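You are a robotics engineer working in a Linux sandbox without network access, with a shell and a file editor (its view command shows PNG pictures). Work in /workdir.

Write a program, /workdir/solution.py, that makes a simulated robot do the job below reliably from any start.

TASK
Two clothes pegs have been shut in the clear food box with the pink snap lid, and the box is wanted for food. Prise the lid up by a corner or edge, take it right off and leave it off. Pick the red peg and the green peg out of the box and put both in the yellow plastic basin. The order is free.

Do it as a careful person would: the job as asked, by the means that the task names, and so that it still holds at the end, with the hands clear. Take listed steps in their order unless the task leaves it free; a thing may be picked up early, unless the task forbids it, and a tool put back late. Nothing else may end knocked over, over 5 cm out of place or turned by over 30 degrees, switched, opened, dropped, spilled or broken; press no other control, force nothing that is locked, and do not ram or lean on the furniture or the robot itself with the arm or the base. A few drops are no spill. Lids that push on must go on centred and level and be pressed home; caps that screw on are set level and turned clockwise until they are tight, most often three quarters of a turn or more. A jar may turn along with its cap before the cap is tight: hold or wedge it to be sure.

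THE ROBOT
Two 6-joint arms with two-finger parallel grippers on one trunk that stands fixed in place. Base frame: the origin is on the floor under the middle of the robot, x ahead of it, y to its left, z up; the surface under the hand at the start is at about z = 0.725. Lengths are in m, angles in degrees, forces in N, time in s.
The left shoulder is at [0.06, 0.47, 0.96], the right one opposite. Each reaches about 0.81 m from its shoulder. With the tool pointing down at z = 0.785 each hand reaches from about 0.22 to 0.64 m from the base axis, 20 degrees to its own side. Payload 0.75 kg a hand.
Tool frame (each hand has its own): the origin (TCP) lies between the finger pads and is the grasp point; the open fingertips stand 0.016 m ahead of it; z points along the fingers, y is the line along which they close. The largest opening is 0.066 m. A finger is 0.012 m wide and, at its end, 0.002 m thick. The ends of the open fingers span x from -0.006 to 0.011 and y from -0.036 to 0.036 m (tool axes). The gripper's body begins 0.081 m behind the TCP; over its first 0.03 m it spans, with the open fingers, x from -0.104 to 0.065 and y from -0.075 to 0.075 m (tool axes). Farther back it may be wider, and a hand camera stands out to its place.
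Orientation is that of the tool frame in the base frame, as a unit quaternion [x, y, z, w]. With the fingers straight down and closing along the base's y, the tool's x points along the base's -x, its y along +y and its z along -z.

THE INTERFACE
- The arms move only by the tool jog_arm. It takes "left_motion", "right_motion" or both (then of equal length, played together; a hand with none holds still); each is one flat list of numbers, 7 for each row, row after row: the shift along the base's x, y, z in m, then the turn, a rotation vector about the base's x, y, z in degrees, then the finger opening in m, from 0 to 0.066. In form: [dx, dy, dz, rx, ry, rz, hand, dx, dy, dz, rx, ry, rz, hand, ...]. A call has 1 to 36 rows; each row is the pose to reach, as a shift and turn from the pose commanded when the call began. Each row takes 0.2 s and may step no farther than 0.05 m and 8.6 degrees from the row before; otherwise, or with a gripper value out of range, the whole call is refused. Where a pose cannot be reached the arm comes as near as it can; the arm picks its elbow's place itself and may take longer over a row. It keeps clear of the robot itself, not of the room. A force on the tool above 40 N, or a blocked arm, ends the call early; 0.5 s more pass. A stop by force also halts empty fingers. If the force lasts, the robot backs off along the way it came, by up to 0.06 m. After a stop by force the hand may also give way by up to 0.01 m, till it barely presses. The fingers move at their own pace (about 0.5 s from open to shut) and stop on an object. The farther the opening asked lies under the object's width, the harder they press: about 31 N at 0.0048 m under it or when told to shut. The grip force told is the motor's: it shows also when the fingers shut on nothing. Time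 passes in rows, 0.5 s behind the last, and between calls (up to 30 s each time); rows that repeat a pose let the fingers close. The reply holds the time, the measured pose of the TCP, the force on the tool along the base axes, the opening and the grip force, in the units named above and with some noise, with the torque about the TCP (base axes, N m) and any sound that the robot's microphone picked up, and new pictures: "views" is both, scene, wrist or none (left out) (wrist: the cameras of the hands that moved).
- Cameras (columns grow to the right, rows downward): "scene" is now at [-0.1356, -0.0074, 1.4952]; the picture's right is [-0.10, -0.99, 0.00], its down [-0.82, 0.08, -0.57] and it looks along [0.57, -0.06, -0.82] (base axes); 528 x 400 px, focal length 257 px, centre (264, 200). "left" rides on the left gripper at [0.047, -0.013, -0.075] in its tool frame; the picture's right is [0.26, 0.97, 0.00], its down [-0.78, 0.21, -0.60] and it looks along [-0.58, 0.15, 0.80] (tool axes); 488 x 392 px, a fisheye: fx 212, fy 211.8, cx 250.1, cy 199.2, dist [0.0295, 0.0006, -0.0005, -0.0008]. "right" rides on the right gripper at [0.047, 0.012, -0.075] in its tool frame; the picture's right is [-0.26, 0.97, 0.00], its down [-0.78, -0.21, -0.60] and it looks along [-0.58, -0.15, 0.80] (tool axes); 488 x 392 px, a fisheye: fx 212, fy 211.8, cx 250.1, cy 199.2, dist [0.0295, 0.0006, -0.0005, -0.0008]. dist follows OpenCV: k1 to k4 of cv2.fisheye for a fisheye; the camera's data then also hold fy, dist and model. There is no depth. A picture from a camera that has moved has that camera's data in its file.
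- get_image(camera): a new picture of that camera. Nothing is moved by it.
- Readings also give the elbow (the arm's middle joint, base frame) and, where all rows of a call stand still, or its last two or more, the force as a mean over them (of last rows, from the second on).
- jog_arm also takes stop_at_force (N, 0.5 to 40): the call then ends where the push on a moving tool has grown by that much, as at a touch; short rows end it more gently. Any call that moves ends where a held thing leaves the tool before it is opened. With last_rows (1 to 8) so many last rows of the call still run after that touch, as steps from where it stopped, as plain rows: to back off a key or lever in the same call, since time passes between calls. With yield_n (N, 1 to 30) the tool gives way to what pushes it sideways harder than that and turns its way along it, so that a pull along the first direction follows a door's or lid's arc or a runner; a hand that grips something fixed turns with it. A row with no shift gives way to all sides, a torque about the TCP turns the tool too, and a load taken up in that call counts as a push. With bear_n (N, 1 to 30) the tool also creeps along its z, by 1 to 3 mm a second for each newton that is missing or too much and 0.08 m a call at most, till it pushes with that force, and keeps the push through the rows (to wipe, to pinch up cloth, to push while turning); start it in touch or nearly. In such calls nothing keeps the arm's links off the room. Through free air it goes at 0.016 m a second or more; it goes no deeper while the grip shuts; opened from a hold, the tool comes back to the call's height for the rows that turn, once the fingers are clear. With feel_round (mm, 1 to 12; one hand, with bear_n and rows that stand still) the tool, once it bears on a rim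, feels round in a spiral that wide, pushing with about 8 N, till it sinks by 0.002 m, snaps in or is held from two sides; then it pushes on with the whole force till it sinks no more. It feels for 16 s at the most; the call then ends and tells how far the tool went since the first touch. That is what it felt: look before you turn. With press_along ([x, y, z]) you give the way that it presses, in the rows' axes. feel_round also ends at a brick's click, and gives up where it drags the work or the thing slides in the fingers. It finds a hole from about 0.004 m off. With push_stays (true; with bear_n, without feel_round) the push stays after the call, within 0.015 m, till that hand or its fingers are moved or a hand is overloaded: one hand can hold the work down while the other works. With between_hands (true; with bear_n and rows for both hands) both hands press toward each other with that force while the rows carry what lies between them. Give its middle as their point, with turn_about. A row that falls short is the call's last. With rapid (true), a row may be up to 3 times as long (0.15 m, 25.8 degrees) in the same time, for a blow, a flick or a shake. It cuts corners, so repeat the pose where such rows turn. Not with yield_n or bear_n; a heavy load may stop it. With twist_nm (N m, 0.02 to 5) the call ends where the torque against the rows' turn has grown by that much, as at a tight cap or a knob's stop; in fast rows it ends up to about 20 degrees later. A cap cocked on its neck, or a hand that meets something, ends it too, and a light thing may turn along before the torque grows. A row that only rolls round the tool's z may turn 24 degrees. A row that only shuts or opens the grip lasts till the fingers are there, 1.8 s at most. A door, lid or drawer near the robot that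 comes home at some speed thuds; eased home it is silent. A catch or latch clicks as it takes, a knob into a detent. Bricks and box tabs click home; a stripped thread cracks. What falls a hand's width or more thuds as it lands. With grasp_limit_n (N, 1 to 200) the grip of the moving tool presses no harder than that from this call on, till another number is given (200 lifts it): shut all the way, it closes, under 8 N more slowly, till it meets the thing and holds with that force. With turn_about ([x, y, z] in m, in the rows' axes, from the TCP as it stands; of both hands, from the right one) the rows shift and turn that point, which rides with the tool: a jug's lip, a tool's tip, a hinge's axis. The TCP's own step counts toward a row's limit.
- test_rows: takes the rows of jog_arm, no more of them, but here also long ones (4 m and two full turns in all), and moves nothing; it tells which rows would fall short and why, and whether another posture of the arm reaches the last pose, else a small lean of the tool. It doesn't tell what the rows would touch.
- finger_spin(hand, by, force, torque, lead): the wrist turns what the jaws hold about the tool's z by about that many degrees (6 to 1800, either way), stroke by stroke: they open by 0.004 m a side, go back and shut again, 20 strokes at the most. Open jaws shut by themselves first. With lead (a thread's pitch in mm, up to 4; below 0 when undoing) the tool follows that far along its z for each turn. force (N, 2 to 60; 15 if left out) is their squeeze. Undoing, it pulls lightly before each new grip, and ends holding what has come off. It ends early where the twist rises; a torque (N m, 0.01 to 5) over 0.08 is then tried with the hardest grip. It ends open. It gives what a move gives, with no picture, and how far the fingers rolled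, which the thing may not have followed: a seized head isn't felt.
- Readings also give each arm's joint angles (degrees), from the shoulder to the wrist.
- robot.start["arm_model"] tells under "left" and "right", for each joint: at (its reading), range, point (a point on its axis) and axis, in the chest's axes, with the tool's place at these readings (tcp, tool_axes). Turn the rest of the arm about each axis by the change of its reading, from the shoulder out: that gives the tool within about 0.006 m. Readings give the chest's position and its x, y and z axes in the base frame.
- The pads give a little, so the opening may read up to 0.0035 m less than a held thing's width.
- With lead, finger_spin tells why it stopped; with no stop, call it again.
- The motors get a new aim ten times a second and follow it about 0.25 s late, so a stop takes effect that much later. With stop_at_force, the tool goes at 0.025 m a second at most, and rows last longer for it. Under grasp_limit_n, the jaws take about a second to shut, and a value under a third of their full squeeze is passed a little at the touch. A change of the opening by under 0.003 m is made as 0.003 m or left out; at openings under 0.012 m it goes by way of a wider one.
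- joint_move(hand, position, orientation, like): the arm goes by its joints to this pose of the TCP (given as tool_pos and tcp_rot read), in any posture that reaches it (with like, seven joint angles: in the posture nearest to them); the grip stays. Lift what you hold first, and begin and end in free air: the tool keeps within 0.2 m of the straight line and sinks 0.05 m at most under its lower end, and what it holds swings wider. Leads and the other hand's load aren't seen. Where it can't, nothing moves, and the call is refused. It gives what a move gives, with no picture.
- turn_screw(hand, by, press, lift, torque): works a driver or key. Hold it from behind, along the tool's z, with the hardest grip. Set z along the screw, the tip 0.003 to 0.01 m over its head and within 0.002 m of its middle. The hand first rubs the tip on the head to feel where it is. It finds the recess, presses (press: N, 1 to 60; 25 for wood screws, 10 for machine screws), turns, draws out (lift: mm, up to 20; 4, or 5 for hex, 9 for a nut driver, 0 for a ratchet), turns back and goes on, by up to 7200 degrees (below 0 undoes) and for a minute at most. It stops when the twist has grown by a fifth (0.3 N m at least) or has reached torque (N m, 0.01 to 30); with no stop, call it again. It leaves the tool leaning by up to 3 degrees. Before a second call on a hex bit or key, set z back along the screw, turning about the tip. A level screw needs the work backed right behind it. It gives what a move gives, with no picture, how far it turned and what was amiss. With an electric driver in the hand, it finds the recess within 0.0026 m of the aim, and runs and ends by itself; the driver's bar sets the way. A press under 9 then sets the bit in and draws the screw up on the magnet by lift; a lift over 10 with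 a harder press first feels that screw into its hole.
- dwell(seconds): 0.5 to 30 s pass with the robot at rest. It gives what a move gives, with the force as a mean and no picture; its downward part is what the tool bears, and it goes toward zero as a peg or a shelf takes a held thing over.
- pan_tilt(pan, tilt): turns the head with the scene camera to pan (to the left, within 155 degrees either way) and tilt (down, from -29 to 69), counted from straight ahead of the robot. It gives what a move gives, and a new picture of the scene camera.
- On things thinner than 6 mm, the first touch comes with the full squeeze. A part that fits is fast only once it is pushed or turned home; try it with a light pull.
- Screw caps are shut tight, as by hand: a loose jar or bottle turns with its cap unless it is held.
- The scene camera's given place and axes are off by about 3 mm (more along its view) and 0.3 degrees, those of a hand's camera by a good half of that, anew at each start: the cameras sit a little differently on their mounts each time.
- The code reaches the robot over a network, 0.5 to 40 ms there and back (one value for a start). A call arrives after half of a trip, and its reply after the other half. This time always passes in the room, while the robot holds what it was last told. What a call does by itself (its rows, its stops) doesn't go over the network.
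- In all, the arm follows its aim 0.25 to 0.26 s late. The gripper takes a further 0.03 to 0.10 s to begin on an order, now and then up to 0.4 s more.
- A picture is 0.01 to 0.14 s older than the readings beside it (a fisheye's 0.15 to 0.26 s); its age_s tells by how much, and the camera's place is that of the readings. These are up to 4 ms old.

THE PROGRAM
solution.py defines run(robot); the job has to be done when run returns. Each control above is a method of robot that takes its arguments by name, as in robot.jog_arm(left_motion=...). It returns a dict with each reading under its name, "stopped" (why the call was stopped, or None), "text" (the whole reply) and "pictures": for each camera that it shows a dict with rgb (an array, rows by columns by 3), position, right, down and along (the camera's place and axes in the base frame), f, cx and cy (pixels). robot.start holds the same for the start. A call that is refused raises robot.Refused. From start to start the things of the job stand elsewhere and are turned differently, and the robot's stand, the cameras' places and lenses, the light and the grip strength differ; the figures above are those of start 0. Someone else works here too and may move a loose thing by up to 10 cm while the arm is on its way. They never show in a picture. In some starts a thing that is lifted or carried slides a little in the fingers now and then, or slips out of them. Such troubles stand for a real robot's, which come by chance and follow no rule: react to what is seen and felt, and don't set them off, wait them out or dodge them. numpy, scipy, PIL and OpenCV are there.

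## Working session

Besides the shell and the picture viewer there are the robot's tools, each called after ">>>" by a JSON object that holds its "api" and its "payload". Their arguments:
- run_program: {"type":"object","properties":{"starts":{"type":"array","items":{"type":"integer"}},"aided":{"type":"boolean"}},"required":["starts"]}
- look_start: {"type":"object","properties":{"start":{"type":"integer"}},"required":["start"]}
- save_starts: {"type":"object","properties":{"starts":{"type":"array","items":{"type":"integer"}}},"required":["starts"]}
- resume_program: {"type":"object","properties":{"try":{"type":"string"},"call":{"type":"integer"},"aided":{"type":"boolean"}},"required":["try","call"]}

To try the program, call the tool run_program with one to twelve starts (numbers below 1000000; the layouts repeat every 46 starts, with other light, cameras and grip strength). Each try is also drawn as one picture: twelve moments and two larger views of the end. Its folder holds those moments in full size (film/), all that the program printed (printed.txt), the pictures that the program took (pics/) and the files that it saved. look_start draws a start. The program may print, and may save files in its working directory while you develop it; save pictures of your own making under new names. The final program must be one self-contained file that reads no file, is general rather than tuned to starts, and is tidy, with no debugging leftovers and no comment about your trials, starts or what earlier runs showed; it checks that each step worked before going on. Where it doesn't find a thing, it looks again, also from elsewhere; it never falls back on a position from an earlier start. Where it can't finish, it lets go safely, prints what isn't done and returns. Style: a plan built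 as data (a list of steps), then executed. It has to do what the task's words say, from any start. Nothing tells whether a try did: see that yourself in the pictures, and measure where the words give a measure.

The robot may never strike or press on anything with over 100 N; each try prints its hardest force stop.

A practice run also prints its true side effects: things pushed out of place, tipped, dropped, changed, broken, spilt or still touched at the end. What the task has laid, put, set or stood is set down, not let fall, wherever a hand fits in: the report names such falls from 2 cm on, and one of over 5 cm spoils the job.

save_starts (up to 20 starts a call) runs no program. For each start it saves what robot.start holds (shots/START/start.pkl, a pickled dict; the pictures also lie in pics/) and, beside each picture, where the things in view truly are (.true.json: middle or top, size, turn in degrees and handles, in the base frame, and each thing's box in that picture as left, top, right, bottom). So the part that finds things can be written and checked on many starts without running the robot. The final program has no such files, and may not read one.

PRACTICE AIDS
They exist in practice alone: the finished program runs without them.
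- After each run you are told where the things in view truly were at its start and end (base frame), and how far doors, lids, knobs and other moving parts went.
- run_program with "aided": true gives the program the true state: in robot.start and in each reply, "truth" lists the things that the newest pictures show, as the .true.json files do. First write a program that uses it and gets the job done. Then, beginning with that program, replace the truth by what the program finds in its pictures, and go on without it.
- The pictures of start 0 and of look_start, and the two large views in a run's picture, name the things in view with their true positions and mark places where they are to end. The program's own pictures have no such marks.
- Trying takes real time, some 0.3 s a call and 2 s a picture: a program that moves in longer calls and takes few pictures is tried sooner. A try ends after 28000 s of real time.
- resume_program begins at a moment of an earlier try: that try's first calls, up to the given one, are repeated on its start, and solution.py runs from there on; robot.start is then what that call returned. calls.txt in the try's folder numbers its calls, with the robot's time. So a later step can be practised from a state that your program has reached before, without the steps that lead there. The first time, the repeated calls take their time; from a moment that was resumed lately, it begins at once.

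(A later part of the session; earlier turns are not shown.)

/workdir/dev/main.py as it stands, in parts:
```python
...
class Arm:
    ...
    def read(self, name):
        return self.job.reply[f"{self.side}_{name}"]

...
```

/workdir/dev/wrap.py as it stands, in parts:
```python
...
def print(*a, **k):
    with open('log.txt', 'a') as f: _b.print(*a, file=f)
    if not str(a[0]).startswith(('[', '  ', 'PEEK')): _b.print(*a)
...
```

>>> {"api": "run_program", "payload": {"starts": [225,221,215,184,191,232,274,242,183,260], "aided": true}}

```text
start 225: the program ran to its end; ended at 451 s after 372 calls; force stops 2, the hardest at 53 N; side effects: food box was pushed out of place; picture: runs/091_start225/film.png
truly, at the start (base frame, m): food box middle [0.486, 0.1, 0.789], turned 90.0 degrees; plastic basin middle [0.499, -0.193, 0.751], turned 169.0 degrees; lid middle [0.486, 0.1, 0.816], turned 90.0 degrees; round chopping board middle [0.506, 0.1, 0.742], turned 90.0 degrees; clothes peg middle [0.687, 0.294, 0.73], turned 90.0 degrees; clothes peg jaw middle [0.687, 0.305, 0.73], turned to -0.0 degrees (shut 0.0, open 26.0)
truly, at the end (base frame, m): food box middle [0.322, 0.065, 0.77], turned 96.0 degrees; clothes peg middle [0.318, 0.038, 0.746], turned 99.0 degrees; plastic basin middle [0.494, -0.198, 0.751], turned 168.0 degrees; clothes peg middle [0.493, -0.188, 0.734], turned 50.0 degrees; tea cup middle [0.452, -0.569, 0.781], turned 90.0 degrees; tea cup middle [0.458, -0.645, 0.781], turned 90.0 degrees; tea cup middle [0.523, -0.648, 0.781], turned 90.0 degrees; teapot lid middle [0.618, -0.616, 0.888], turned -120.0 degrees; garlic clove middle [0.436, -0.77, 0.732], turned 111.0 degrees; tea tray middle [0.565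, -0.5, 0.742], turned 87.0 degrees; teapot middle [0.62, -0.613, 0.818], turned -120.0 degrees; garlic clove middle [0.434, -0.804, 0.732], turned 136.0 degrees; lid middle [0.389, 0.303, 0.73], turned 100.0 degrees; stone pestle middle [0.534, -0.799, 0.8], turned 90.0 degrees
truly, parts that move: clothes peg jaw turns from 0 (shut) to 26 (open) degrees: -0 at the start, -0 to -0 on the way, -0 at the end; clothes peg jaw turns from 0 (shut) to 26 (open) degrees: -0 at the start, -0 to -0 on the way, -0 at the end; clothes peg jaw turns from 0 (shut) to 26 (open) degrees: -0 at the start, -0 to -0 on the way, -0 at the end; clothes peg jaw turns from 0 (shut) to 26 (open) degrees: -0 at the start, -0 to -0 on the way, -0 at the end; clothes peg jaw turns from 0 (shut) to 26 (open) degrees: -0 at the start, -0 to -0 on the way, -0 at the end; clothes peg jaw turns from 0 (shut) to 26 (open) degrees: -0 at the start, -0 to -0 on the way, -0 at the end; clothes peg jaw turns from 0 (shut) to 26 (open) degrees: -0 at the start, -0 to -0 on the way, -0 at the end; clothes peg jaw turns from 0 (shut) to 26 (open) degrees: -0 at the start, -0 to -0 on the way, -0 at the end
take the lid off: stopped in row 1 (left hand): the force on the tool passed its limit at 53 N (the readings are from after the stop); the commanded pose is now the measured one
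put the green peg in the basin: stopped in row 4 (left hand): the force on the tool passed its limit at 40 N (the readings are from after the stop); the commanded pose is now the measured one
put the green peg in the basin: the left hand does not see the green peg where it was
put the green peg in the basin: the left hand does not see the green peg where it was
put the green peg in the basin: the left hand does not see the green peg where it was
put the green peg in the basin: the left hand does not see the green peg where it was
put the red peg in the basin: the left hand does not see the red peg where it was
put the red peg in the basin: the right hand does not see the red peg where it was
put the red peg in the basin: the left hand does not see the red peg where it was
put the red peg in the basin: the left hand does not see the red peg where it was
put the red peg in the basin: the left hand does not see the red peg where it was
put the red peg in the basin: the left hand does not see the red peg where it was
put the red peg in the basin: the left hand does not see the red peg where it was
put the red peg in the basin: the left hand does not see the red peg where it was
Not done: put the red peg in the basin; check the basin; clear the hands

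start 221: the program ran to its end; ended at 315 s after 264 calls; force stops 0; side effects: none; picture: runs/091_start221/film.png
truly, at the start (base frame, m): food box middle [0.462, 0.1, 0.789], turned 90.0 degrees; plastic basin middle [0.393, -0.144, 0.751], turned 68.0 degrees; lid middle [0.462, 0.1, 0.816], turned 90.0 degrees; round chopping board middle [0.482, 0.1, 0.742], turned 90.0 degrees; clothes peg middle [0.663, 0.294, 0.73], turned 90.0 degrees; clothes peg jaw middle [0.663, 0.305, 0.73], turned to -0.0 degrees (shut 0.0, open 26.0)
truly, at the end (base frame, m): food box middle [0.464, 0.083, 0.789], turned 91.0 degrees; clothes peg middle [0.382, -0.162, 0.734], turned 88.0 degrees; plastic basin middle [0.391, -0.148, 0.751], turned 68.0 degrees; clothes peg middle [0.388, -0.136, 0.734], turned 88.0 degrees; tea cup middle [0.451, -0.569, 0.781], turned 90.0 degrees; tea cup middle [0.458, -0.645, 0.781], turned 90.0 degrees; tea cup middle [0.522, -0.648, 0.781], turned 90.0 degrees; teapot lid middle [0.618, -0.616, 0.888], turned -120.0 degrees; tea tray middle [0.565, -0.5, 0.742], turned 87.0 degrees; teapot middle [0.619, -0.613, 0.818], turned -120.0 degrees; lid middle [0.33, 0.33, 0.73], turned 88.0 degrees; garlic clove middle [0.434, -0.804, 0.732], turned 136.0 degrees; stone pestle middle [0.534, -0.799, 0.8], turned 90.0 degrees; garlic clove middle [0.475, -0.806, 0.732], turned -174.0 degrees
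truly, parts that move: clothes peg jaw turns from 0 (shut) to 26 (open) degrees: -0 at the start, -0 to -0 on the way, -0 at the end; clothes peg jaw turns from 0 (shut) to 26 (open) degrees: -0 at the start, -0 to -0 on the way, -0 at the end; clothes peg jaw turns from 0 (shut) to 26 (open) degrees: -0 at the start, -0 to -0 on the way, -0 at the end; clothes peg jaw turns from 0 (shut) to 26 (open) degrees: -0 at the start, -0 to -0 on the way, -0 at the end; clothes peg jaw turns from 0 (shut) to 26 (open) degrees: -0 at the start, -0 to -0 on the way, -0 at the end; clothes peg jaw turns from 0 (shut) to 26 (open) degrees: -0 at the start, -0 to -0 on the way, -0 at the end; clothes peg jaw turns from 0 (shut) to 26 (open) degrees: -0 at the start, -0 to -0 on the way, -0 at the end; clothes peg jaw turns from 0 (shut) to 26 (open) degrees: -0 at the start, -0 to -0 on the way, -0 at the end
Done: the lid is off and both pegs are in the basin.

start 215: the program ran to its end; ended at 321 s after 271 calls; force stops 0; side effects: none; picture: runs/091_start215/film.png
truly, at the start (base frame, m): food box middle [0.45, 0.224, 0.789], turned 90.0 degrees; plastic basin middle [0.441, -0.134, 0.751], turned 108.0 degrees; lid middle [0.45, 0.224, 0.816], turned 90.0 degrees; round chopping board middle [0.47, 0.224, 0.742], turned 90.0 degrees; clothes peg middle [0.651, 0.418, 0.73], turned 90.0 degrees; clothes peg jaw middle [0.651, 0.429, 0.73], turned to -0.0 degrees (shut 0.0, open 26.0)
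truly, at the end (base frame, m): food box middle [0.452, 0.196, 0.789], turned 98.0 degrees; clothes peg middle [0.437, -0.154, 0.734], turned 95.0 degrees; plastic basin middle [0.44, -0.14, 0.751], turned 108.0 degrees; clothes peg middle [0.438, -0.121, 0.734], turned 107.0 degrees; lid middle [0.423, 0.477, 0.73], turned 84.0 degrees; tea cup middle [0.552, -0.569, 0.781], turned 90.0 degrees; tea cup middle [0.558, -0.645, 0.781], turned 90.0 degrees; tea cup middle [0.623, -0.648, 0.781], turned 90.0 degrees; garlic clove middle [0.536, -0.77, 0.732], turned 111.0 degrees; teapot lid middle [0.718, -0.616, 0.888], turned -120.0 degrees; garlic clove middle [0.577, -0.772, 0.732], turned 161.0 degrees; tea tray middle [0.665, -0.5, 0.742], turned 87.0 degrees; garlic clove middle [0.575, -0.805, 0.732], turned -174.0 degrees; stone pestle middle [0.634, -0.799, 0.8], turned 90.0 degrees; teapot middle [0.72, -0.613, 0.818], turned -120.0 degrees
truly, parts that move: clothes peg jaw turns from 0 (shut) to 26 (open) degrees: -0 at the start, -0 to -0 on the way, -0 at the end; clothes peg jaw turns from 0 (shut) to 26 (open) degrees: -0 at the start, -0 to -0 on the way, -0 at the end; clothes peg jaw turns from 0 (shut) to 26 (open) degrees: -0 at the start, -0 to -0 on the way, -0 at the end; clothes peg jaw turns from 0 (shut) to 26 (open) degrees: -0 at the start, -0 to -0 on the way, -0 at the end; clothes peg jaw turns from 0 (shut) to 26 (open) degrees: -0 at the start, -0 to -0 on the way, -0 at the end; clothes peg jaw turns from 0 (shut) to 26 (open) degrees: -0 at the start, -0 to -0 on the way, -0 at the end; clothes peg jaw turns from 0 (shut) to 26 (open) degrees: -0 at the start, -0 to -0 on the way, -0 at the end; clothes peg jaw turns from 0 (shut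) to 26 (open) degrees: -0 at the start, -0 to -0 on the way, -0 at the end
Done: the lid is off and both pegs are in the basin.

start 184: the program ran to its end; ended at 355 s after 286 calls; force stops 0; side effects: none; picture: runs/091_start184/film.png
truly, at the start (base frame, m): food box middle [0.45, 0.02, 0.789], turned 90.0 degrees; plastic basin middle [0.364, -0.228, 0.751], turned -159.0 degrees; lid middle [0.45, 0.02, 0.816], turned 90.0 degrees; round chopping board middle [0.47, 0.02, 0.742], turned 90.0 degrees; clothes peg middle [0.651, 0.214, 0.73], turned 90.0 degrees; clothes peg jaw middle [0.651, 0.225, 0.73], turned to -0.0 degrees (shut 0.0, open 26.0)
truly, at the end (base frame, m): food box middle [0.459, 0.023, 0.789], turned 99.0 degrees; clothes peg middle [0.36, -0.268, 0.734], turned 92.0 degrees; plastic basin middle [0.366, -0.252, 0.751], turned -159.0 degrees; clothes peg middle [0.363, -0.236, 0.734], turned 97.0 degrees; tea cup middle [0.551, -0.719, 0.781], turned 90.0 degrees; tea cup middle [0.558, -0.795, 0.781], turned 90.0 degrees; clothes peg jaw middle [0.359, -0.258, 0.734], turned to -0.0 degrees (shut 0.0, open 26.0); lid middle [0.452, 0.286, 0.73], turned 92.0 degrees; clothes peg jaw middle [0.361, -0.226, 0.734], turned to -0.0 degrees (shut 0.0, open 26.0); tea tray middle [0.665, -0.65, 0.742], turned 87.0 degrees; tea cup middle [0.622, -0.798, 0.781], turned 90.0 degrees
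truly, parts that move: clothes peg jaw turns from 0 (shut) to 26 (open) degrees: -0 at the start, -0 to -0 on the way, -0 at the end; clothes peg jaw turns from 0 (shut) to 26 (open) degrees: -0 at the start, -0 to -0 on the way, -0 at the end; clothes peg jaw turns from 0 (shut) to 26 (open) degrees: -0 at the start, -0 to -0 on the way, -0 at the end; clothes peg jaw turns from 0 (shut) to 26 (open) degrees: -0 at the start, -0 to -0 on the way, -0 at the end; clothes peg jaw turns from 0 (shut) to 26 (open) degrees: -0 at the start, -0 to -0 on the way, -0 at the end; clothes peg jaw turns from 0 (shut) to 26 (open) degrees: -0 at the start, -0 to -0 on the way, -0 at the end; clothes peg jaw turns from 0 (shut) to 26 (open) degrees: -0 at the start, -0 to -0 on the way, -0 at the end; clothes peg jaw turns from 0 (shut) to 26 (open) degrees: -0 at the start, -0 to -0 on the way, -0 at the end
take the lid off: the fingers did not get the loose lid
Done: the lid is off and both pegs are in the basin.

start 191: the program ran to its end; ended at 323 s after 266 calls; force stops 0; side effects: none; picture: runs/091_start191/film.png
truly, at the start (base frame, m): food box middle [0.394, 0.15, 0.789], turned 90.0 degrees; plastic basin middle [0.389, -0.132, 0.751], turned -102.0 degrees; lid middle [0.394, 0.15, 0.816], turned 90.0 degrees; round chopping board middle [0.414, 0.15, 0.742], turned 90.0 degrees; clothes peg middle [0.595, 0.344, 0.73], turned 90.0 degrees; clothes peg jaw middle [0.595, 0.355, 0.73], turned to -0.0 degrees (shut 0.0, open 26.0)
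truly, at the end (base frame, m): food box middle [0.393, 0.171, 0.789], turned 89.0 degrees; clothes peg middle [0.376, -0.152, 0.734], turned 82.0 degrees; plastic basin middle [0.387, -0.137, 0.751], turned -102.0 degrees; clothes peg middle [0.39, -0.122, 0.734], turned 87.0 degrees; lid middle [0.387, 0.416, 0.73], turned 88.0 degrees; tea cup middle [0.551, -0.519, 0.781], turned 90.0 degrees; tea cup middle [0.558, -0.595, 0.781], turned 90.0 degrees; garlic clove middle [0.535, -0.72, 0.732], turned 111.0 degrees; tea cup middle [0.622, -0.598, 0.781], turned 90.0 degrees; garlic clove middle [0.534, -0.754, 0.732], turned 136.0 degrees; garlic clove middle [0.576, -0.722, 0.732], turned 161.0 degrees; garlic clove middle [0.575, -0.756, 0.732], turned -174.0 degrees; stone pestle middle [0.634, -0.749, 0.8], turned 90.0 degrees; teapot lid middle [0.718, -0.566, 0.888], turned -120.0 degrees; tea tray middle [0.665, -0.45, 0.742], turned 87.0 degrees; teapot middle [0.719, -0.563, 0.818], turned -120.0 degrees
truly, parts that move: clothes peg jaw turns from 0 (shut) to 26 (open) degrees: -0 at the start, -0 to -0 on the way, -0 at the end; clothes peg jaw turns from 0 (shut) to 26 (open) degrees: -0 at the start, -0 to -0 on the way, -0 at the end; clothes peg jaw turns from 0 (shut) to 26 (open) degrees: -0 at the start, -0 to -0 on the way, -0 at the end; clothes peg jaw turns from 0 (shut) to 26 (open) degrees: -0 at the start, -0 to -0 on the way, -0 at the end; clothes peg jaw turns from 0 (shut) to 26 (open) degrees: -0 at the start, -0 to -0 on the way, -0 at the end; clothes peg jaw turns from 0 (shut) to 26 (open) degrees: -0 at the start, -0 to -0 on the way, -0 at the end; clothes peg jaw turns from 0 (shut) to 26 (open) degrees: -0 at the start,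 -0 to -0 on the way, -0 at the end; clothes peg jaw turns from 0 (shut) to 26 (open) degrees: -0 at the start, -0 to -0 on the way, -0 at the end
Done: the lid is off and both pegs are in the basin.

start 232: the program ran to its end; ended at 317 s after 259 calls; force stops 0; side effects: none; picture: runs/091_start232/film.png
truly, at the start (base frame, m): food box middle [0.4, 0.109, 0.789], turned 90.0 degrees; plastic basin middle [0.384, -0.127, 0.751], turned -9.0 degrees; lid middle [0.4, 0.109, 0.816], turned 90.0 degrees; round chopping board middle [0.42, 0.109, 0.742], turned 90.0 degrees; clothes peg middle [0.601, 0.303, 0.73], turned 90.0 degrees; clothes peg jaw middle [0.601, 0.314, 0.73], turned to -0.0 degrees (shut 0.0, open 26.0)
truly, at the end (base frame, m): food box middle [0.409, 0.099, 0.789], turned 86.0 degrees; clothes peg middle [0.376, -0.146, 0.734], turned 76.0 degrees; plastic basin middle [0.382, -0.133, 0.751], turned -9.0 degrees; clothes peg middle [0.376, -0.123, 0.734], turned 88.0 degrees; tea cup middle [0.501, -0.519, 0.781], turned 90.0 degrees; tea cup middle [0.508, -0.595, 0.781], turned 90.0 degrees; tea cup middle [0.572, -0.598, 0.781], turned 90.0 degrees; lid middle [0.408, 0.366, 0.73], turned 94.0 degrees; garlic clove middle [0.485, -0.72, 0.732], turned 111.0 degrees; garlic clove middle [0.526, -0.722, 0.732], turned 161.0 degrees; teapot lid middle [0.668, -0.566, 0.888], turned -120.0 degrees; stone pestle middle [0.584, -0.749, 0.8], turned 90.0 degrees; teapot middle [0.669, -0.563, 0.818], turned -120.0 degrees; tea tray middle [0.615, -0.45, 0.742], turned 87.0 degrees
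truly, parts that move: clothes peg jaw turns from 0 (shut) to 26 (open) degrees: -0 at the start, -0 to -0 on the way, -0 at the end; clothes peg jaw turns from 0 (shut) to 26 (open) degrees: -0 at the start, -0 to -0 on the way, -0 at the end; clothes peg jaw turns from 0 (shut) to 26 (open) degrees: -0 at the start, -0 to -0 on the way, -0 at the end; clothes peg jaw turns from 0 (shut) to 26 (open) degrees: -0 at the start, -0 to -0 on the way, -0 at the end; clothes peg jaw turns from 0 (shut) to 26 (open) degrees: -0 at the start, -0 to -0 on the way, -0 at the end; clothes peg jaw turns from 0 (shut) to 26 (open) degrees: -0 at the start, -0 to -0 on the way, -0 at the end; clothes peg jaw turns from 0 (shut) to 26 (open) degrees: -0 at the start, -0 to -0 on the way, -0 at the end; clothes peg jaw turns from 0 (shut) to 26 (open) degrees: -0 at the start, -0 to -0 on the way, -0 at the end
Done: the lid is off and both pegs are in the basin.

start 274: the program ran to its end; ended at 224 s after 181 calls; force stops 0; side effects: none; picture: runs/091_start274/film.png
truly, at the start (base frame, m): food box middle [0.382, 0.05, 0.789], turned 90.0 degrees; plastic basin middle [0.523, -0.214, 0.751], turned 13.0 degrees; lid middle [0.382, 0.05, 0.816], turned 90.0 degrees; round chopping board middle [0.402, 0.05, 0.742], turned 90.0 degrees; clothes peg middle [0.583, 0.244, 0.73], turned 90.0 degrees; clothes peg jaw middle [0.583, 0.255, 0.73], turned to -0.0 degrees (shut 0.0, open 26.0)
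truly, at the end (base frame, m): food box middle [0.383, 0.04, 0.789], turned 96.0 degrees; clothes peg middle [0.521, -0.232, 0.734], turned 121.0 degrees; plastic basin middle [0.514, -0.216, 0.751], turned 13.0 degrees; clothes peg middle [0.511, -0.2, 0.731], turned 4.0 degrees; tea cup middle [0.552, -0.619, 0.781], turned 90.0 degrees; tea cup middle [0.558, -0.695, 0.781], turned 90.0 degrees; lid middle [0.411, 0.33, 0.73], turned 94.0 degrees; tea cup middle [0.623, -0.698, 0.781], turned 90.0 degrees; teapot lid middle [0.718, -0.666, 0.888], turned -120.0 degrees; tea tray middle [0.665, -0.55, 0.742], turned 87.0 degrees
truly, parts that move: clothes peg jaw turns from 0 (shut) to 26 (open) degrees: -0 at the start, -0 to -0 on the way, -0 at the end; clothes peg jaw turns from 0 (shut) to 26 (open) degrees: -0 at the start, -0 to -0 on the way, -0 at the end; clothes peg jaw turns from 0 (shut) to 26 (open) degrees: -0 at the start, -0 to -0 on the way, -0 at the end; clothes peg jaw turns from 0 (shut) to 26 (open) degrees: -0 at the start, -0 to -0 on the way, -0 at the end; clothes peg jaw turns from 0 (shut) to 26 (open) degrees: -0 at the start, -0 to -0 on the way, -0 at the end; clothes peg jaw turns from 0 (shut) to 26 (open) degrees: -0 at the start, -0 to -0 on the way, -0 at the end; clothes peg jaw turns from 0 (shut) to 26 (open) degrees: -0 at the start, -0 to -0 on the way, -0 at the end; clothes peg jaw turns from 0 (shut) to 26 (open) degrees: -0 at the start, -0 to -0 on the way, -0 at the end
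Done: the lid is off and both pegs are in the basin.

start 242: the program ran to its end; ended at 229 s after 186 calls; force stops 0; side effects: none; picture: runs/091_start242/film.png
truly, at the start (base frame, m): food box middle [0.4, 0.246, 0.789], turned 90.0 degrees; plastic basin middle [0.352, -0.042, 0.751], turned 116.0 degrees; lid middle [0.4, 0.246, 0.816], turned 90.0 degrees; round chopping board middle [0.42, 0.246, 0.742], turned 90.0 degrees; clothes peg middle [0.601, 0.44, 0.73], turned 90.0 degrees; clothes peg jaw middle [0.601, 0.451, 0.73], turned to -0.0 degrees (shut 0.0, open 26.0)
truly, at the end (base frame, m): food box middle [0.406, 0.216, 0.789], turned 88.0 degrees; clothes peg middle [0.344, -0.05, 0.734], turned 82.0 degrees; plastic basin middle [0.351, -0.026, 0.751], turned 116.0 degrees; clothes peg middle [0.352, -0.023, 0.734], turned 89.0 degrees; lid middle [0.381, 0.506, 0.73], turned 91.0 degrees; tea cup middle [0.502, -0.569, 0.781], turned 90.0 degrees; tea cup middle [0.508, -0.645, 0.781], turned 90.0 degrees; tea cup middle [0.573, -0.648, 0.781], turned 90.0 degrees; garlic clove middle [0.486, -0.77, 0.732], turned 111.0 degrees; teapot lid middle [0.668, -0.616, 0.888], turned -120.0 degrees; garlic clove middle [0.527, -0.772, 0.732], turned 161.0 degrees; tea tray middle [0.615, -0.5, 0.742], turned 87.0 degrees; teapot middle [0.67, -0.613, 0.818], turned -120.0 degrees; stone pestle middle [0.584, -0.799, 0.8], turned 90.0 degrees; clothes peg jaw middle [0.601, 0.451, 0.73], turned to -0.0 degrees (shut 0.0, open 26.0); clothes peg middle [0.601, 0.44, 0.73], turned 90.0 degrees
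truly, parts that move: clothes peg jaw turns from 0 (shut) to 26 (open) degrees: -0 at the start, -0 to -0 on the way, -0 at the end; clothes peg jaw turns from 0 (shut) to 26 (open) degrees: -0 at the start, -0 to -0 on the way, -0 at the end; clothes peg jaw turns from 0 (shut) to 26 (open) degrees: -0 at the start, -0 to -0 on the way, -0 at the end; clothes peg jaw turns from 0 (shut) to 26 (open) degrees: -0 at the start, -0 to -0 on the way, -0 at the end; clothes peg jaw turns from 0 (shut) to 26 (open) degrees: -0 at the start, -0 to -0 on the way, -0 at the end; clothes peg jaw turns from 0 (shut) to 26 (open) degrees: -0 at the start, -0 to -0 on the way, -0 at the end; clothes peg jaw turns from 0 (shut) to 26 (open) degrees: -0 at the start, -0 to -0 on the way, -0 at the end; clothes peg jaw turns from 0 (shut) to 26 (open) degrees: -0 at the start, -0 to -0 on the way, -0 at the end
Done: the lid is off and both pegs are in the basin.

start 183: the program ran to its end; ended at 232 s after 190 calls; force stops 0; side effects: none; picture: runs/091_start183/film.png
truly, at the start (base frame, m): food box middle [0.45, 0.231, 0.789], turned 90.0 degrees; plastic basin middle [0.37, -0.05, 0.751], turned -137.0 degrees; lid middle [0.45, 0.231, 0.816], turned 90.0 degrees; round chopping board middle [0.47, 0.231, 0.742], turned 90.0 degrees; clothes peg middle [0.651, 0.425, 0.73], turned 90.0 degrees; clothes peg jaw middle [0.651, 0.436, 0.73], turned to -0.0 degrees (shut 0.0, open 26.0)
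truly, at the end (base frame, m): food box middle [0.452, 0.222, 0.789], turned 92.0 degrees; clothes peg middle [0.361, -0.059, 0.734], turned 90.0 degrees; plastic basin middle [0.366, -0.037, 0.751], turned -136.0 degrees; clothes peg middle [0.359, -0.032, 0.734], turned 87.0 degrees; lid middle [0.4, 0.478, 0.73], turned 89.0 degrees; tea cup middle [0.552, -0.569, 0.781], turned 90.0 degrees; tea cup middle [0.558, -0.645, 0.781], turned 90.0 degrees; tea cup middle [0.623, -0.648, 0.781], turned 90.0 degrees; garlic clove middle [0.536, -0.77, 0.732], turned 111.0 degrees; teapot lid middle [0.718, -0.616, 0.888], turned -120.0 degrees; garlic clove middle [0.577, -0.772, 0.732], turned 161.0 degrees; tea tray middle [0.665, -0.5, 0.742], turned 87.0 degrees; stone pestle middle [0.634, -0.799, 0.8], turned 90.0 degrees; teapot middle [0.72, -0.613, 0.818], turned -120.0 degrees; round chopping board middle [0.47, 0.231, 0.742], turned 90.0 degrees
truly, parts that move: clothes peg jaw turns from 0 (shut) to 26 (open) degrees: -0 at the start, -0 to -0 on the way, -0 at the end; clothes peg jaw turns from 0 (shut) to 26 (open) degrees: -0 at the start, -0 to -0 on the way, -0 at the end; clothes peg jaw turns from 0 (shut) to 26 (open) degrees: -0 at the start, -0 to -0 on the way, -0 at the end; clothes peg jaw turns from 0 (shut) to 26 (open) degrees: -0 at the start, -0 to -0 on the way, -0 at the end; clothes peg jaw turns from 0 (shut) to 26 (open) degrees: -0 at the start, -0 to -0 on the way, -0 at the end; clothes peg jaw turns from 0 (shut) to 26 (open) degrees: -0 at the start, -0 to -0 on the way, -0 at the end; clothes peg jaw turns from 0 (shut) to 26 (open) degrees: -0 at the start, -0 to -0 on the way, -0 at the end; clothes peg jaw turns from 0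 (shut) to 26 (open) degrees: -0 at the start, -0 to -0 on the way, -0 at the end
Done: the lid is off and both pegs are in the basin.

start 260: the program ran to its end; ended at 304 s after 244 calls; force stops 0; side effects: none; picture: runs/091_start260/film.png
truly, at the start (base frame, m): food box middle [0.4, 0.073, 0.789], turned 90.0 degrees; plastic basin middle [0.375, -0.177, 0.751], turned 11.0 degrees; lid middle [0.4, 0.073, 0.816], turned 90.0 degrees; round chopping board middle [0.42, 0.073, 0.742], turned 90.0 degrees; clothes peg middle [0.601, 0.267, 0.73], turned 90.0 degrees; clothes peg jaw middle [0.601, 0.278, 0.73], turned to -0.0 degrees (shut 0.0, open 26.0)
truly, at the end (base frame, m): food box middle [0.412, 0.065, 0.789], turned 83.0 degrees; clothes peg middle [0.363, -0.198, 0.734], turned 82.0 degrees; plastic basin middle [0.373, -0.181, 0.751], turned 11.0 degrees; clothes peg middle [0.365, -0.175, 0.734], turned 77.0 degrees; tea cup middle [0.502, -0.669, 0.781], turned 90.0 degrees; tea cup middle [0.508, -0.745, 0.781], turned 90.0 degrees; lid middle [0.422, 0.338, 0.73], turned 98.0 degrees; tea cup middle [0.573, -0.748, 0.781], turned 90.0 degrees; tea tray middle [0.615, -0.6, 0.742], turned 87.0 degrees; teapot lid middle [0.668, -0.716, 0.888], turned -120.0 degrees; teapot middle [0.67, -0.713, 0.818], turned -120.0 degrees
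truly, parts that move: clothes peg jaw turns from 0 (shut) to 26 (open) degrees: -0 at the start, -0 to -0 on the way, -0 at the end; clothes peg jaw turns from 0 (shut) to 26 (open) degrees: -0 at the start, -0 to -0 on the way, -0 at the end; clothes peg jaw turns from 0 (shut) to 26 (open) degrees: -0 at the start, -0 to -0 on the way, -0 at the end; clothes peg jaw turns from 0 (shut) to 26 (open) degrees: -0 at the start, -0 to -0 on the way, -0 at the end; clothes peg jaw turns from 0 (shut) to 26 (open) degrees: -0 at the start, -0 to -0 on the way, -0 at the end; clothes peg jaw turns from 0 (shut) to 26 (open) degrees: -0 at the start, -0 to -0 on the way, -0 at the end; clothes peg jaw turns from 0 (shut) to 26 (open) degrees: -0 at the start, -0 to -0 on the way, -0 at the end; clothes peg jaw turns from 0 (shut) to 26 (open) degrees: -0 at the start, -0 to -0 on the way, -0 at the end
Done: the lid is off and both pegs are in the basin.
```

```bash
cd /workdir; sed -n '/CLAMP/,$p' runs/091_start225/log.txt | cut -c1-190 | sed 's/| basin[^|]*//' | head -120
```

```text
  CLAMP 25 [[4.0, 21.0, -4.0], [8.0, -15.0, -2.0]]
[42.5] grip<prise_lid l [0, 0, 0] -> [465, 153, 786] F [2, 21, 0] 0.0211 q  pop 
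[43.8] grip<prise_lid l [0, 0, 0] -> [466, 153, 788] F [-1, 21, 2] 0.0271 q   
[45.4] jog_both<prise_lid l [18, 27, -9] -> [464, 154, 787] F [-2, -1, 6] 0.029 q   
[45.4] jog_both<prise_lid r [30, -24, -5] -> [475, 55, 817] F [-1, 0, -3] 0.066 q   
[46.5] slide<prise_lid r [0, -15, -1] -> [474, 41, 809] F [15, 15, -10] 0.066 q   
[47.6] slide<prise_lid r [1, -1, 8] -> [475, 40, 817] F [15, 14, -10] 0.066 q   
[49.2] grip<prise_lid l [0, 0, 0] -> [464, 155, 785] F [-2, 2, 7] 0.0079 q   
[50.7] slide<prise_lid l [4, 31, 15] -> [466, 185, 786] F [11, -5, -12] 0.0079 q   
[52.3] prise_lid<<module> r [-7, -40, 29] -> [470, 3, 851] F [15, 14, -9] 0.066 q   
[54.0] travel<park l [0, 0, 154] -> [467, 186, 936] F [-3, 2, -9] 0.0079 q   
[57.2] swing<travel l JM -> [314, 569, 963] F [0, -2, -9] 0.0079 q [-21, -12, 119, 0, 75, -21]  
[58.2] travel<park l [2, 1, 15] -> [316, 570, 977] F [-2, 0, -10] 0.0079 q   
[59.5] travel<park r [-40, -45, 86] -> [433, -40, 942] F [13, 12, -5] 0.066 q   
[62.6] swing<travel r JM -> [320, -569, 966] F [16, -4, 1] 0.066 q [-21, -12, 118, 0, 75, -21]  
[63.5] travel<park r [-3, 0, 10] -> [316, -571, 976] F [14, -4, 1] 0.066 q   
  PIC #7 scene box [487, 104, 789] 92 0 | peg [478, 98, 769] 91 0 | peg [503, 119, 769] 91 0
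   FIND #7 basin ([490, -199, 778], [-5.6, 0.8, 160.0], 'moved', [-10, -199, 2]) 0.1
   FIND #7 lid ([485, 96, 817], [0.2, -1.4, 2.4], 'moved', [-15, 96, 1]) 0.1
[67.5] swing<travel l JM -> [476, 227, 937] F [-13, 2, 4] 0.0079 q [4, 29, 108, 87, 77, 134]  
[68.8] travel<begin l [3, -1, -59] -> [476, 225, 880] F [-14, 2, 5] 0.032 q   
[69.7] look<sight l [0, 0, 0] -> [476, 225, 880] F [-13, 2, 6] 0.032 q   
  PIC #8 left box [487, 104, 789] 92 0 | peg [503, 119, 769] 91 0 | lid [487, 104, 817] 92 0 | peg [687, 294, 730] 90 0
   FIND #8 lid ([441, 97, 797], [4.1, -1.3, -5.6], 'moved', [-44, 1, -21]) 0.1
[71.1] sight<lift_lid l [-22, -4, -14] -> [453, 221, 865] F [-14, 1, 6] 0.032 q   
[72.0] look<see_lid l [0, 0, 0] -> [453, 221, 865] F [-14, 1, 6] 0.032 q   
  PIC #9 left box [487, 104, 789] 92 0 | peg [503, 119, 769] 91 0 | lid [487, 104, 817] 92 0 | peg [687, 294, 730] 90 0
   FIND #9 lid ([441, 90, 794], [3.4, -1.1, -5.6], 'moved', [0, -8, -3]) 0.0
[73.7] lift_lid<remove_lid l [-2, -33, -63] -> [449, 189, 805] F [-12, 4, 8] 0.032 q   
[74.6] look<see_lid l [0, 0, 0] -> [450, 189, 804] F [-11, 3, 6] 0.032 q   
  PIC #10 left box [487, 104, 789] 92 0 | peg [478, 98, 769] 91 0 | peg [503, 119, 769] 91 0 | lid [487, 104, 817] 92 0 | peg [687, 294, 730] 90 0
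   FIND #10 lid ([440, 89, 800], [3.6, -1.0, -8.3], 'moved', [-1, -1, 6]) 0.1
[76.7] lift_lid<remove_lid l [2, -31, 4] -> [452, 158, 806] F [-13, 6, 8] 0.032 q   
[77.6] lift_lid<remove_lid l [1, -1, 14] -> [453, 158, 806] F [4, -1, -6] 0.032 q   
[78.6] lift_lid<remove_lid l [-3, 1, 2] -> [452, 158, 806] F [15, -4, -13] 0.032 q   
[80.1] grip<lift_lid l [0, 0, 0] -> [451, 158, 807] F [14, -3, -4] 0.0096 q   
[82.4] slide<lift_lid l [0, 0, 61] -> [452, 157, 866] F [6, -3, -9] 0.0089 q   
[85.2] lay_lid<remove_lid l [-109, 208, 2] -> [349, 364, 879] F [11, 2, -9] 0.0086 q   
[87.9] lay_lid<remove_lid l [0, 3, -119] -> [345, 367, 769] F [-7, -2, 10] 0.0089 q   
[88.8] lay_lid<remove_lid l [0, -2, -8] -> [346, 367, 761] F [-10, 0, 14] 0.0092 q   
[90.6] grip<lay_lid l [0, 0, 0] -> [346, 367, 761] F [-8, 1, 16] 0.0162 q   
[92.1] lay_lid<remove_lid l [2, -2, -9] -> [349, 365, 745] F [6, 2, 1] 0.0162 q   
[93.7] lay_lid<remove_lid l [-1, -1, -17] -> [350, 364, 731] F [7, 2, 8] 0.0145 q   
[95.0] lay_lid<remove_lid l [0, 0, -11] -> [352, 364, 729] F [-4, 8, 35] 0.0142 q   
[95.8] grip<lay_lid l [0, 0, 0] -> [351, 361, 733] F [-3, -1, 7] 0.0238 q   stopped in row 1 (left hand): the force on the tool passed its limit at 53 N (the readings are from after the stop
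take the lid off: stopped in row 1 (left hand): the force on the tool passed its limit at 53 N (the readings are from after the stop); the commanded pose is now the measured one
[97.3] regroup<<module> l [10, 41, 44] -> [357, 402, 768] F [-6, -2, -9] 0.0264 q   
[99.1] travel<park l [2, 1, 171] -> [365, 403, 938] F [-2, -1, -9] 0.0264 q   
[101.9] swing<travel l JM -> [313, 568, 963] F [-1, -1, -8] 0.0264 q [-21, -12, 119, 0, 76, -21]  
[102.8] travel<park l [3, 2, 15] -> [317, 570, 977] F [0, -2, -8] 0.0264 q   
  PIC #11 scene box [486, 102, 789] 91 0 | peg [478, 95, 769] 91 0 | peg [502, 116, 769] 91 0 | lid [389, 303, 730] 100 0
   FIND #11 basin ([490, -199, 778], [-5.6, 0.9, 159.9], 'moved', [-10, -199, 2]) 0.0
   FIND #11 lid ([379, 290, 746], [-1.5, 2.5, 9.0], 'moved', [-121, 290, -30]) 0.0
[106.0] swing<travel l JM -> [459, 110, 922] F [-17, 15, -3] 0.0264 q [44, 32, 68, -4, 71, 47]  
[107.0] travel<go_over l [0, -2, -40] -> [462, 105, 888] F [5, -3, 7] 0.0264 q   
[108.0] look<pick_peg l [0, 0, 0] -> [462, 105, 886] F [4, -4, 7] 0.0264 q   
  PIC #12 left box [486, 102, 789] 91 0 | peg [478, 95, 769] 91 0 | peg [502, 116, 769] 91 0 | lid [389, 303, 730] 100 0 | peg [687, 294, 730] 90 0
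   FIND #12 green peg ([518, 130, 767], [0.8, -0.4, -3.5], 'moved', [32, 34, -3]) 0.2
   FIND #12 red peg ([490, 110, 766], [1.2, -0.1, -3.8], 'moved', [-28, -20, -1]) 0.2
[110.5] pick_peg<move_peg l [76, 26, -43] -> [533, 133, 838] F [-18, 13, 1] 0.0264 q   
[111.4] pick_peg<move_peg l [3, -2, 4] -> [539, 130, 842] F [-20, 15, 0] 0.0264 q   
[112.3] pick_peg<move_peg l [0, -1, 17] -> [540, 130, 842] F [15, -10, -3] 0.0264 q   
[113.3] look<pick_peg l [0, 0, 0] -> [540, 130, 842] F [14, -10, -4] 0.0264 q   
  PIC #13 left box [486, 102, 789] 91 0 | peg [478, 95, 769] 91 0 | peg [502, 116, 769] 91 0 | peg [687, 294, 730] 90 0 | lid [389, 303, 730] 100 0
   FIND #13 green peg ([507, 130, 763], [0.8, -0.2, -4.1], 'moved', [-11, 0, -4]) 0.1
   FIND #13 red peg ([483, 110, 751], [0.8, -0.2, -4.3], 'moved', [-7, 0, -15]) 0.2
[115.4] pick_peg<move_peg l [-24, 3, -78] -> [536, 133, 816] F [16, -6, 24] 0.0267 q   
[117.0] pick_peg<move_peg l [-15, -2, -33] -> [536, 133, 816] F [-3, 2, 0] 0.0264 q   stopped in row 4 (left hand): the force on the tool passed its limit at 40 N (the readings are from afte
put the green peg in the basin: stopped in row 4 (left hand): the force on the tool passed its limit at 40 N (the readings are from after the stop); the commanded pose is now the measured on
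[118.5] regroup<<module> l [-12, 3, 68] -> [527, 134, 872] F [20, -15, -3] 0.0264 q   
[119.7] travel<park l [2, -2, 64] -> [529, 133, 930] F [-2, 2, -9] 0.0264 q   
[121.6] swing<travel l JM -> [319, 570, 968] F [14, 4, 2] 0.0264 q [-21, -12, 118, 0, 75, -21]  
[122.5] travel<park l [-3, 0, 10] -> [315, 570, 977] F [10, 3, 1] 0.0264 q   
  PIC #14 scene box [489, 103, 789] 89 0 | peg [479, 97, 769] 89 0 | peg [505, 117, 769] 89 0 | lid [389, 303, 730] 100 0
   FIND #14 basin ([490, -199, 778], [-5.8, 0.9, 163.5], 'moved', [-10, -199, 2]) 0.1
   FIND #14 lid ([380, 291, 745], [-1.6, 2.6, 8.9], 'moved', [-120, 291, -31]) 0.1
[125.7] swing<travel l JM -> [480, 144, 921] F [-16, 13, -2] 0.0264 q [39, 30, 70, -4, 70, 36]  
[126.8] travel<go_over l [0, -2, -46] -> [483, 139, 882] F [5, -3, 6] 0.0264 q   
[127.8] look<pick_peg l [0, 0, 0] -> [483, 139, 881] F [4, -3, 6] 0.0264 q   
  PIC #15 left box [489, 103, 789] 89 0 | peg [479, 97, 769] 89 0 | peg [505, 117, 769] 89 0 | lid [389, 303, 730] 100 0 | peg [687, 294, 730] 90 0
   FIND #15 green peg ([514, 131, 765], [0.7, -0.0, -6.3], 'moved', [8, 1, 1]) 0.1
   FIND #15 red peg ([486, 114, 764], [-0.5, 0.2, -6.4], 'moved', [-29, -17, 0]) 0.2
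[129.9] pick_peg<move_peg l [53, -7, -39] -> [531, 133, 836] F [-19, 12, 0] 0.0264 q   
[130.8] pick_peg<move_peg l [3, -2, 4] -> [535, 131, 838] F [-20, 15, 0] 0.0264 q   
[131.8] pick_peg<move_peg l [-1, 0, 16] -> [534, 132, 839] F [-1, 1, -5] 0.0264 q   
[132.7] look<pick_peg l [0, 0, 0] -> [534, 132, 839] F [-1, 0, -4] 0.0264 q   
  PIC #16 left box [489, 103, 789] 89 0 | peg [479, 97, 769] 89 0 | peg [505, 117, 769] 89 0 | lid [389, 303, 730] 100 0 | peg [687, 294, 730] 90 0
   FIND #16 green peg ([510, 130, 763], [0.6, -0.3, -6.3], 'moved', [-5, -2, -2]) 0.1
   FIND #16 red peg ([482, 112, 759], [-1.0, -0.0, -6.8], 'moved', [-3, -2, -5]) 0.1
[134.6] pick_peg<move_peg l [-11, 0, -77] -> [545, 133, 814] F [2, 5, 21] 0.0267 q   
[135.9] pick_peg<move_peg l [-13, -5, -29] -> [529, 128, 781] F [-8, 13, 19] 0.0261 q   
[136.9] pick_peg<move_peg l [3, 2, 17] -> [527, 127, 781] F [21, -12, 11] 0.0261 q   
[137.8] look<pick_peg l [0, 0, 0] -> [527, 127, 781] F [20, -11, 11] 0.0261 q   
  PIC #17 left box [491, 95, 820] 101 65 | peg [481, 89, 798] 101 65 | peg [475, 122, 792] 82 66 | lid [389, 303, 730] 100 0 | peg [687, 294, 730] 90 0
   FIND #17 green peg None 0.2
put the green peg in the basin: the left hand does not see the green peg where it was
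[139.6] regroup<<module> l [-11, 2, 49] -> [502, 134, 798] F [18, -14, -5] 0.0264 q   
[141.0] regroup<<module> l [15, -2, 31] -> [513, 131, 822] F [-4, 2, -8] 0.0264 q   
[142.5] travel<park l [2, -1, 111] -> [520, 127, 933] F [-2, 2, -9] 0.0264 q   
[144.5] swing<travel l JM -> [318, 570, 968] F [13, 4, 5] 0.0264 q [-21, -12, 118, 0, 75, -21]  
[145.5] travel<park l [-2, 0, 11] -> [316, 570, 977] F [9, 2, -1] 0.0264 q   
  PIC #18 scene box [425, 77, 789] 104 0 | peg [442, 74, 769] 106 0 | peg [439, 111, 769] 46 0 | lid [389, 303, 730] 100 0
   FIND #18 basin ([490, -199, 778], [-5.7, 0.9, 162.9], 'moved', [-10, -199, 2]) 0.0
   FIND #18 lid ([379, 291, 745], [-1.5, 2.6, 9.0], 'moved', [-121, 291, -31]) 0.1
[148.6] swing<travel l JM -> [484, 144, 922] F [-17, 12, -3] 0.0264 q [39, 31, 69, -3, 70, 33]  
[149.8] travel<go_over l [0, -2, -47] -> [486, 139, 880] F [5, -3, 5] 0.0264 q   
[150.7] look<pick_peg l [0, 0, 0] -> [486, 139, 879] F [2, 0, 5] 0.0264 q   
  PIC #19 left box [425, 77, 789] 104 0 | peg [442, 74, 769] 106 0 | peg [439, 111, 769] 46 0 | lid [389, 303, 730] 100 0 | peg [687, 294, 730] 90 0
   FIND #19 green peg ([450, 129, 762], [0.7, -0.5, -49.5], 'moved', [-59, -1, -1]) 0.2
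   FIND #19 red peg ([445, 92, 754], [0.6, -0.2, 9.7], 'moved', [-5, -36, -8]) 0.2
[153.4] pick_peg<move_peg l [-34, -16, -45] -> [453, 124, 836] F [4, -3, 5] 0.0264 q   
[154.3] pick_peg<move_peg l [4, -3, 3] -> [453, 124, 835] F [-10, 10, 2] 0.0264 q   
[155.3] pick_peg<move_peg l [4, -3, 19] -> [454, 123, 835] F [-2, 4, -7] 0.0264 q   
[156.2] look<pick_peg l [0, 0, 0] -> [454, 123, 836] F [-2, 2, -8] 0.0264 q   
  PIC #20 left box [425, 77, 789] 104 0 | peg [442, 74, 769] 106 0 | peg [439, 111, 769] 46 0 | lid [389, 303, 730] 100 0 | peg [687, 294, 730] 90 0
   FIND #20 green peg ([448, 119, 761], [1.3, -0.2, -50.3], 'moved', [-2, -10, -1]) 0.1
   FIND #20 red peg ([441, 84, 758], [0.2, -0.3, 7.9], 'moved', [-4, -8, 4]) 0.4
[158.3] pick_peg<move_peg l [-10, -3, -76] -> [454, 116, 788] F [5, -2, 10] 0.0257 q   
[159.3] pick_peg<move_peg l [-1, -2, -7] -> [455, 115, 787] F [-11, 15, 16] 0.0244 q   
[160.2] pick_peg<move_peg l [-3, -2, -6] -> [456, 114, 787] F [-12, 17, 20] 0.0238 q   
```

```bash
cd /workdir; python3 - <<'E'
import re,glob,numpy as np
rows=[]
for d in sorted(glob.glob('runs/08[2-8]_start*')+glob.glob('runs/091_start*')):
    L=open(d+'/log.txt').read().split('\n')
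    idx=[i for i,l in enumerate(L) if 'slide<lift_lid' in l]
    if not idx: continue
    i=idx[0]
    g=lambda l: eval(re.search(r'-> (\[.*?\])',l).group(1))
    F=lambda l: eval(re.search(r'F (\[.*?\])',l).group(1))
    finds=[eval(re.search(r'lid \((\[.*?\])',l).group(1))[2] for l in L[:i] if 'FIND' in l and 'lid (' in l]
    lay=[l for l in L[i:i+20] if 'lay_lid' in l]
    k=[j for j,l in enumerate(lay) if 'grip<lay' in l]
    if len(k)<2: continue
    rows.append((d[5:],finds[-2]-818,finds[-1]-818,g(L[i-1])[2]-822,[g(l)[2]-725 for l in lay[k[0]:k[1]+1]],[F(l)[2] for l in lay[k[0]:k[1]+1]]))
for r in sorted(rows,key=lambda r:r[1]): print(*r)
E
```

```text
091_start225 -24 -18 -15 [36, 20, 6, 4, 8] [16, 1, 8, 35, 7]
084_start239 -21 -21 -12 [38, 19, 1, -2, 1] [7, -12, -12, 2, 10]
086_start260 -17 -10 -6 [44, 23, 6, 3, 6] [9, -13, -13, 5, 10]
083_start187 -13 -13 -9 [46, 27, 8, 1, 4] [8, -11, -11, -8, 0]
082_start159 -12 -11 -9 [47, 29, 10, 5, 7] [7, -10, -11, 0, 6]
085_start260 -12 -11 -9 [47, 27, 10, 3, 6] [8, -14, -13, -6, 1]
091_start260 -12 -12 -10 [47, 28, 10, 3, 6] [9, -12, -13, -8, -2]
084_start273 -7 -2 0 [53, 34, 14, 7, 10] [7, -11, -11, -9, -2]
084_start270 -6 -7 -6 [52, 34, 16, 6, 9] [7, -11, -13, -5, 0]
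085_start273 -5 -3 -4 [54, 36, 17, 9, 10] [7, -12, -12, -11, -7]
091_start191 -5 -6 -6 [53, 35, 17, 8, 10] [7, -12, -11, -12, -8]
091_start232 -5 -5 -5 [54, 36, 18, 8, 10] [7, -12, -11, -12, -4]
082_start156 -4 -4 -3 [55, 35, 17, 9, 9] [0, -12, -12, -11, -9]
083_start197 -4 -3 0 [55, 35, 18, 8, 9] [0, -12, -11, -11, -10]
084_start242 -4 -2 -3 [54, 38, 19, 9, 10] [1, -11, -10, -10, 3]
088_start223 -4 -3 0 [56, 36, 18, 10, 10] [0, -11, -12, -12, 1]
091_start242 -4 -1 1 [54, 33, 17, 9, 10] [-1, -12, -11, -10, 3]
082_start153 -3 -2 0 [58, 36, 20, 10, 10] [2, -12, -11, -11, -11]
082_start155 -3 -3 -4 [56, 38, 19, 9, 10] [5, -11, -11, -10, -6]
083_start188 -3 0 3 [57, 37, 19, 9, 10] [8, -12, -13, -12, -9]
083_start232 -3 -3 0 [58, 37, 20, 15, 17] [6, -11, -11, -1, 5]
088_start202 -3 -3 -1 [57, 37, 18, 14, 17] [-1, -12, -12, -5, 0]
088_start217 -3 -3 -2 [56, 39, 20, 11, 12] [7, -11, -10, -11, -10]
088_start226 -3 -4 -3 [56, 38, 19, 9, 10] [5, -11, -11, -11, -10]
082_start151 -2 -2 0 [57, 37, 19, 13, 17] [0, -11, -12, -6, 5]
083_start191 -2 -2 1 [57, 38, 21, 11, 11] [7, -11, -12, -12, -12]
088_start219 -2 -2 -2 [57, 39, 20, 10, 11] [1, -12, -12, -11, -8]
088_start227 -2 0 4 [58, 41, 22, 11, 11] [5, -12, -12, -11, -10]
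082_start158 -1 0 4 [58, 40, 20, 12, 11] [6, -11, -10, -11, -10]
083_start203 1 1 0 [62, 38, 24, 14, 14] [-1, -10, -10, -10, 0]
084_start257 4 4 0 [63, 45, 27, 17, 17] [-2, -12, -11, -11, 0]
084_start259 4 2 4 [62, 44, 25, 17, 21] [7, -12, -11, -8, -3]
083_start185 5 3 4 [62, 47, 28, 17, 17] [7, -12, -11, -12, -11]
087_start256 5 5 -1 [65, 46, 28, 18, 17] [-6, -10, -4, -1, -8]
091_start183 5 4 6 [63, 43, 27, 17, 17] [3, -11, -11, -10, -11]
082_start157 6 6 5 [66, 47, 28, 20, 20] [2, -10, -10, -10, 0]
088_start212 7 8 4 [67, 47, 30, 19, 19] [7, -8, -9, -10, -10]
088_start215 7 5 1 [64, 49, 30, 21, 21] [-10, -10, -2, -2, -7]
084_start253 8 8 5 [67, 46, 30, 19, 19] [1, -12, -11, -11, 1]
085_start253 8 8 4 [68, 47, 30, 21, 21] [0, -12, -12, -11, -1]
088_start207 8 8 7 [68, 47, 31, 21, 21] [0, -11, -12, -10, 0]
082_start160 9 9 8 [68, 48, 32, 21, 21] [7, -12, -11, -11, -11]
083_start189 9 8 6 [68, 50, 31, 23, 22] [7, -11, -11, -10, -10]
083_start190 9 8 9 [68, 51, 32, 21, 21] [-7, -10, -10, -10, -6]
085_start256 9 8 7 [68, 50, 31, 20, 20] [8, -10, -10, -10, -10]
091_start184 9 9 6 [68, 48, 32, 21, 21] [7, -11, -11, -11, -10]
091_start215 9 5 4 [65, 49, 32, 21, 21] [-6, -10, -10, -10, -9]
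082_start176 10 9 9 [68, 46, 32, 23, 22] [-1, -11, -10, -10, 0]
084_start274 10 9 7 [70, 52, 33, 24, 23] [7, -11, -12, -12, -9]
083_start184 11 11 10 [70, 51, 32, 23, 23] [4, -11, -12, -11, -9]
091_start274 11 9 6 [72, 52, 34, 24, 24] [6, -12, -11, -10, -10]
082_start154 12 11 7 [72, 52, 35, 25, 25] [6, -10, -10, -10, -8]
084_start255 12 8 5 [71, 52, 34, 23, 23] [7, -12, -11, -11, -9]
088_start216 18 15 12 [76, 57, 40, 30, 30] [7, -10, -9, -10, -9]
088_start221 18 16 12 [77, 60, 41, 31, 31] [7, -11, -10, -10, -11]
091_start221 18 16 13 [76, 60, 41, 32, 31] [4, -11, -11, -10, -8]
084_start254 23 20 14 [81, 64, 46, 36, 35] [4, -11, -11, -11, -9]
```

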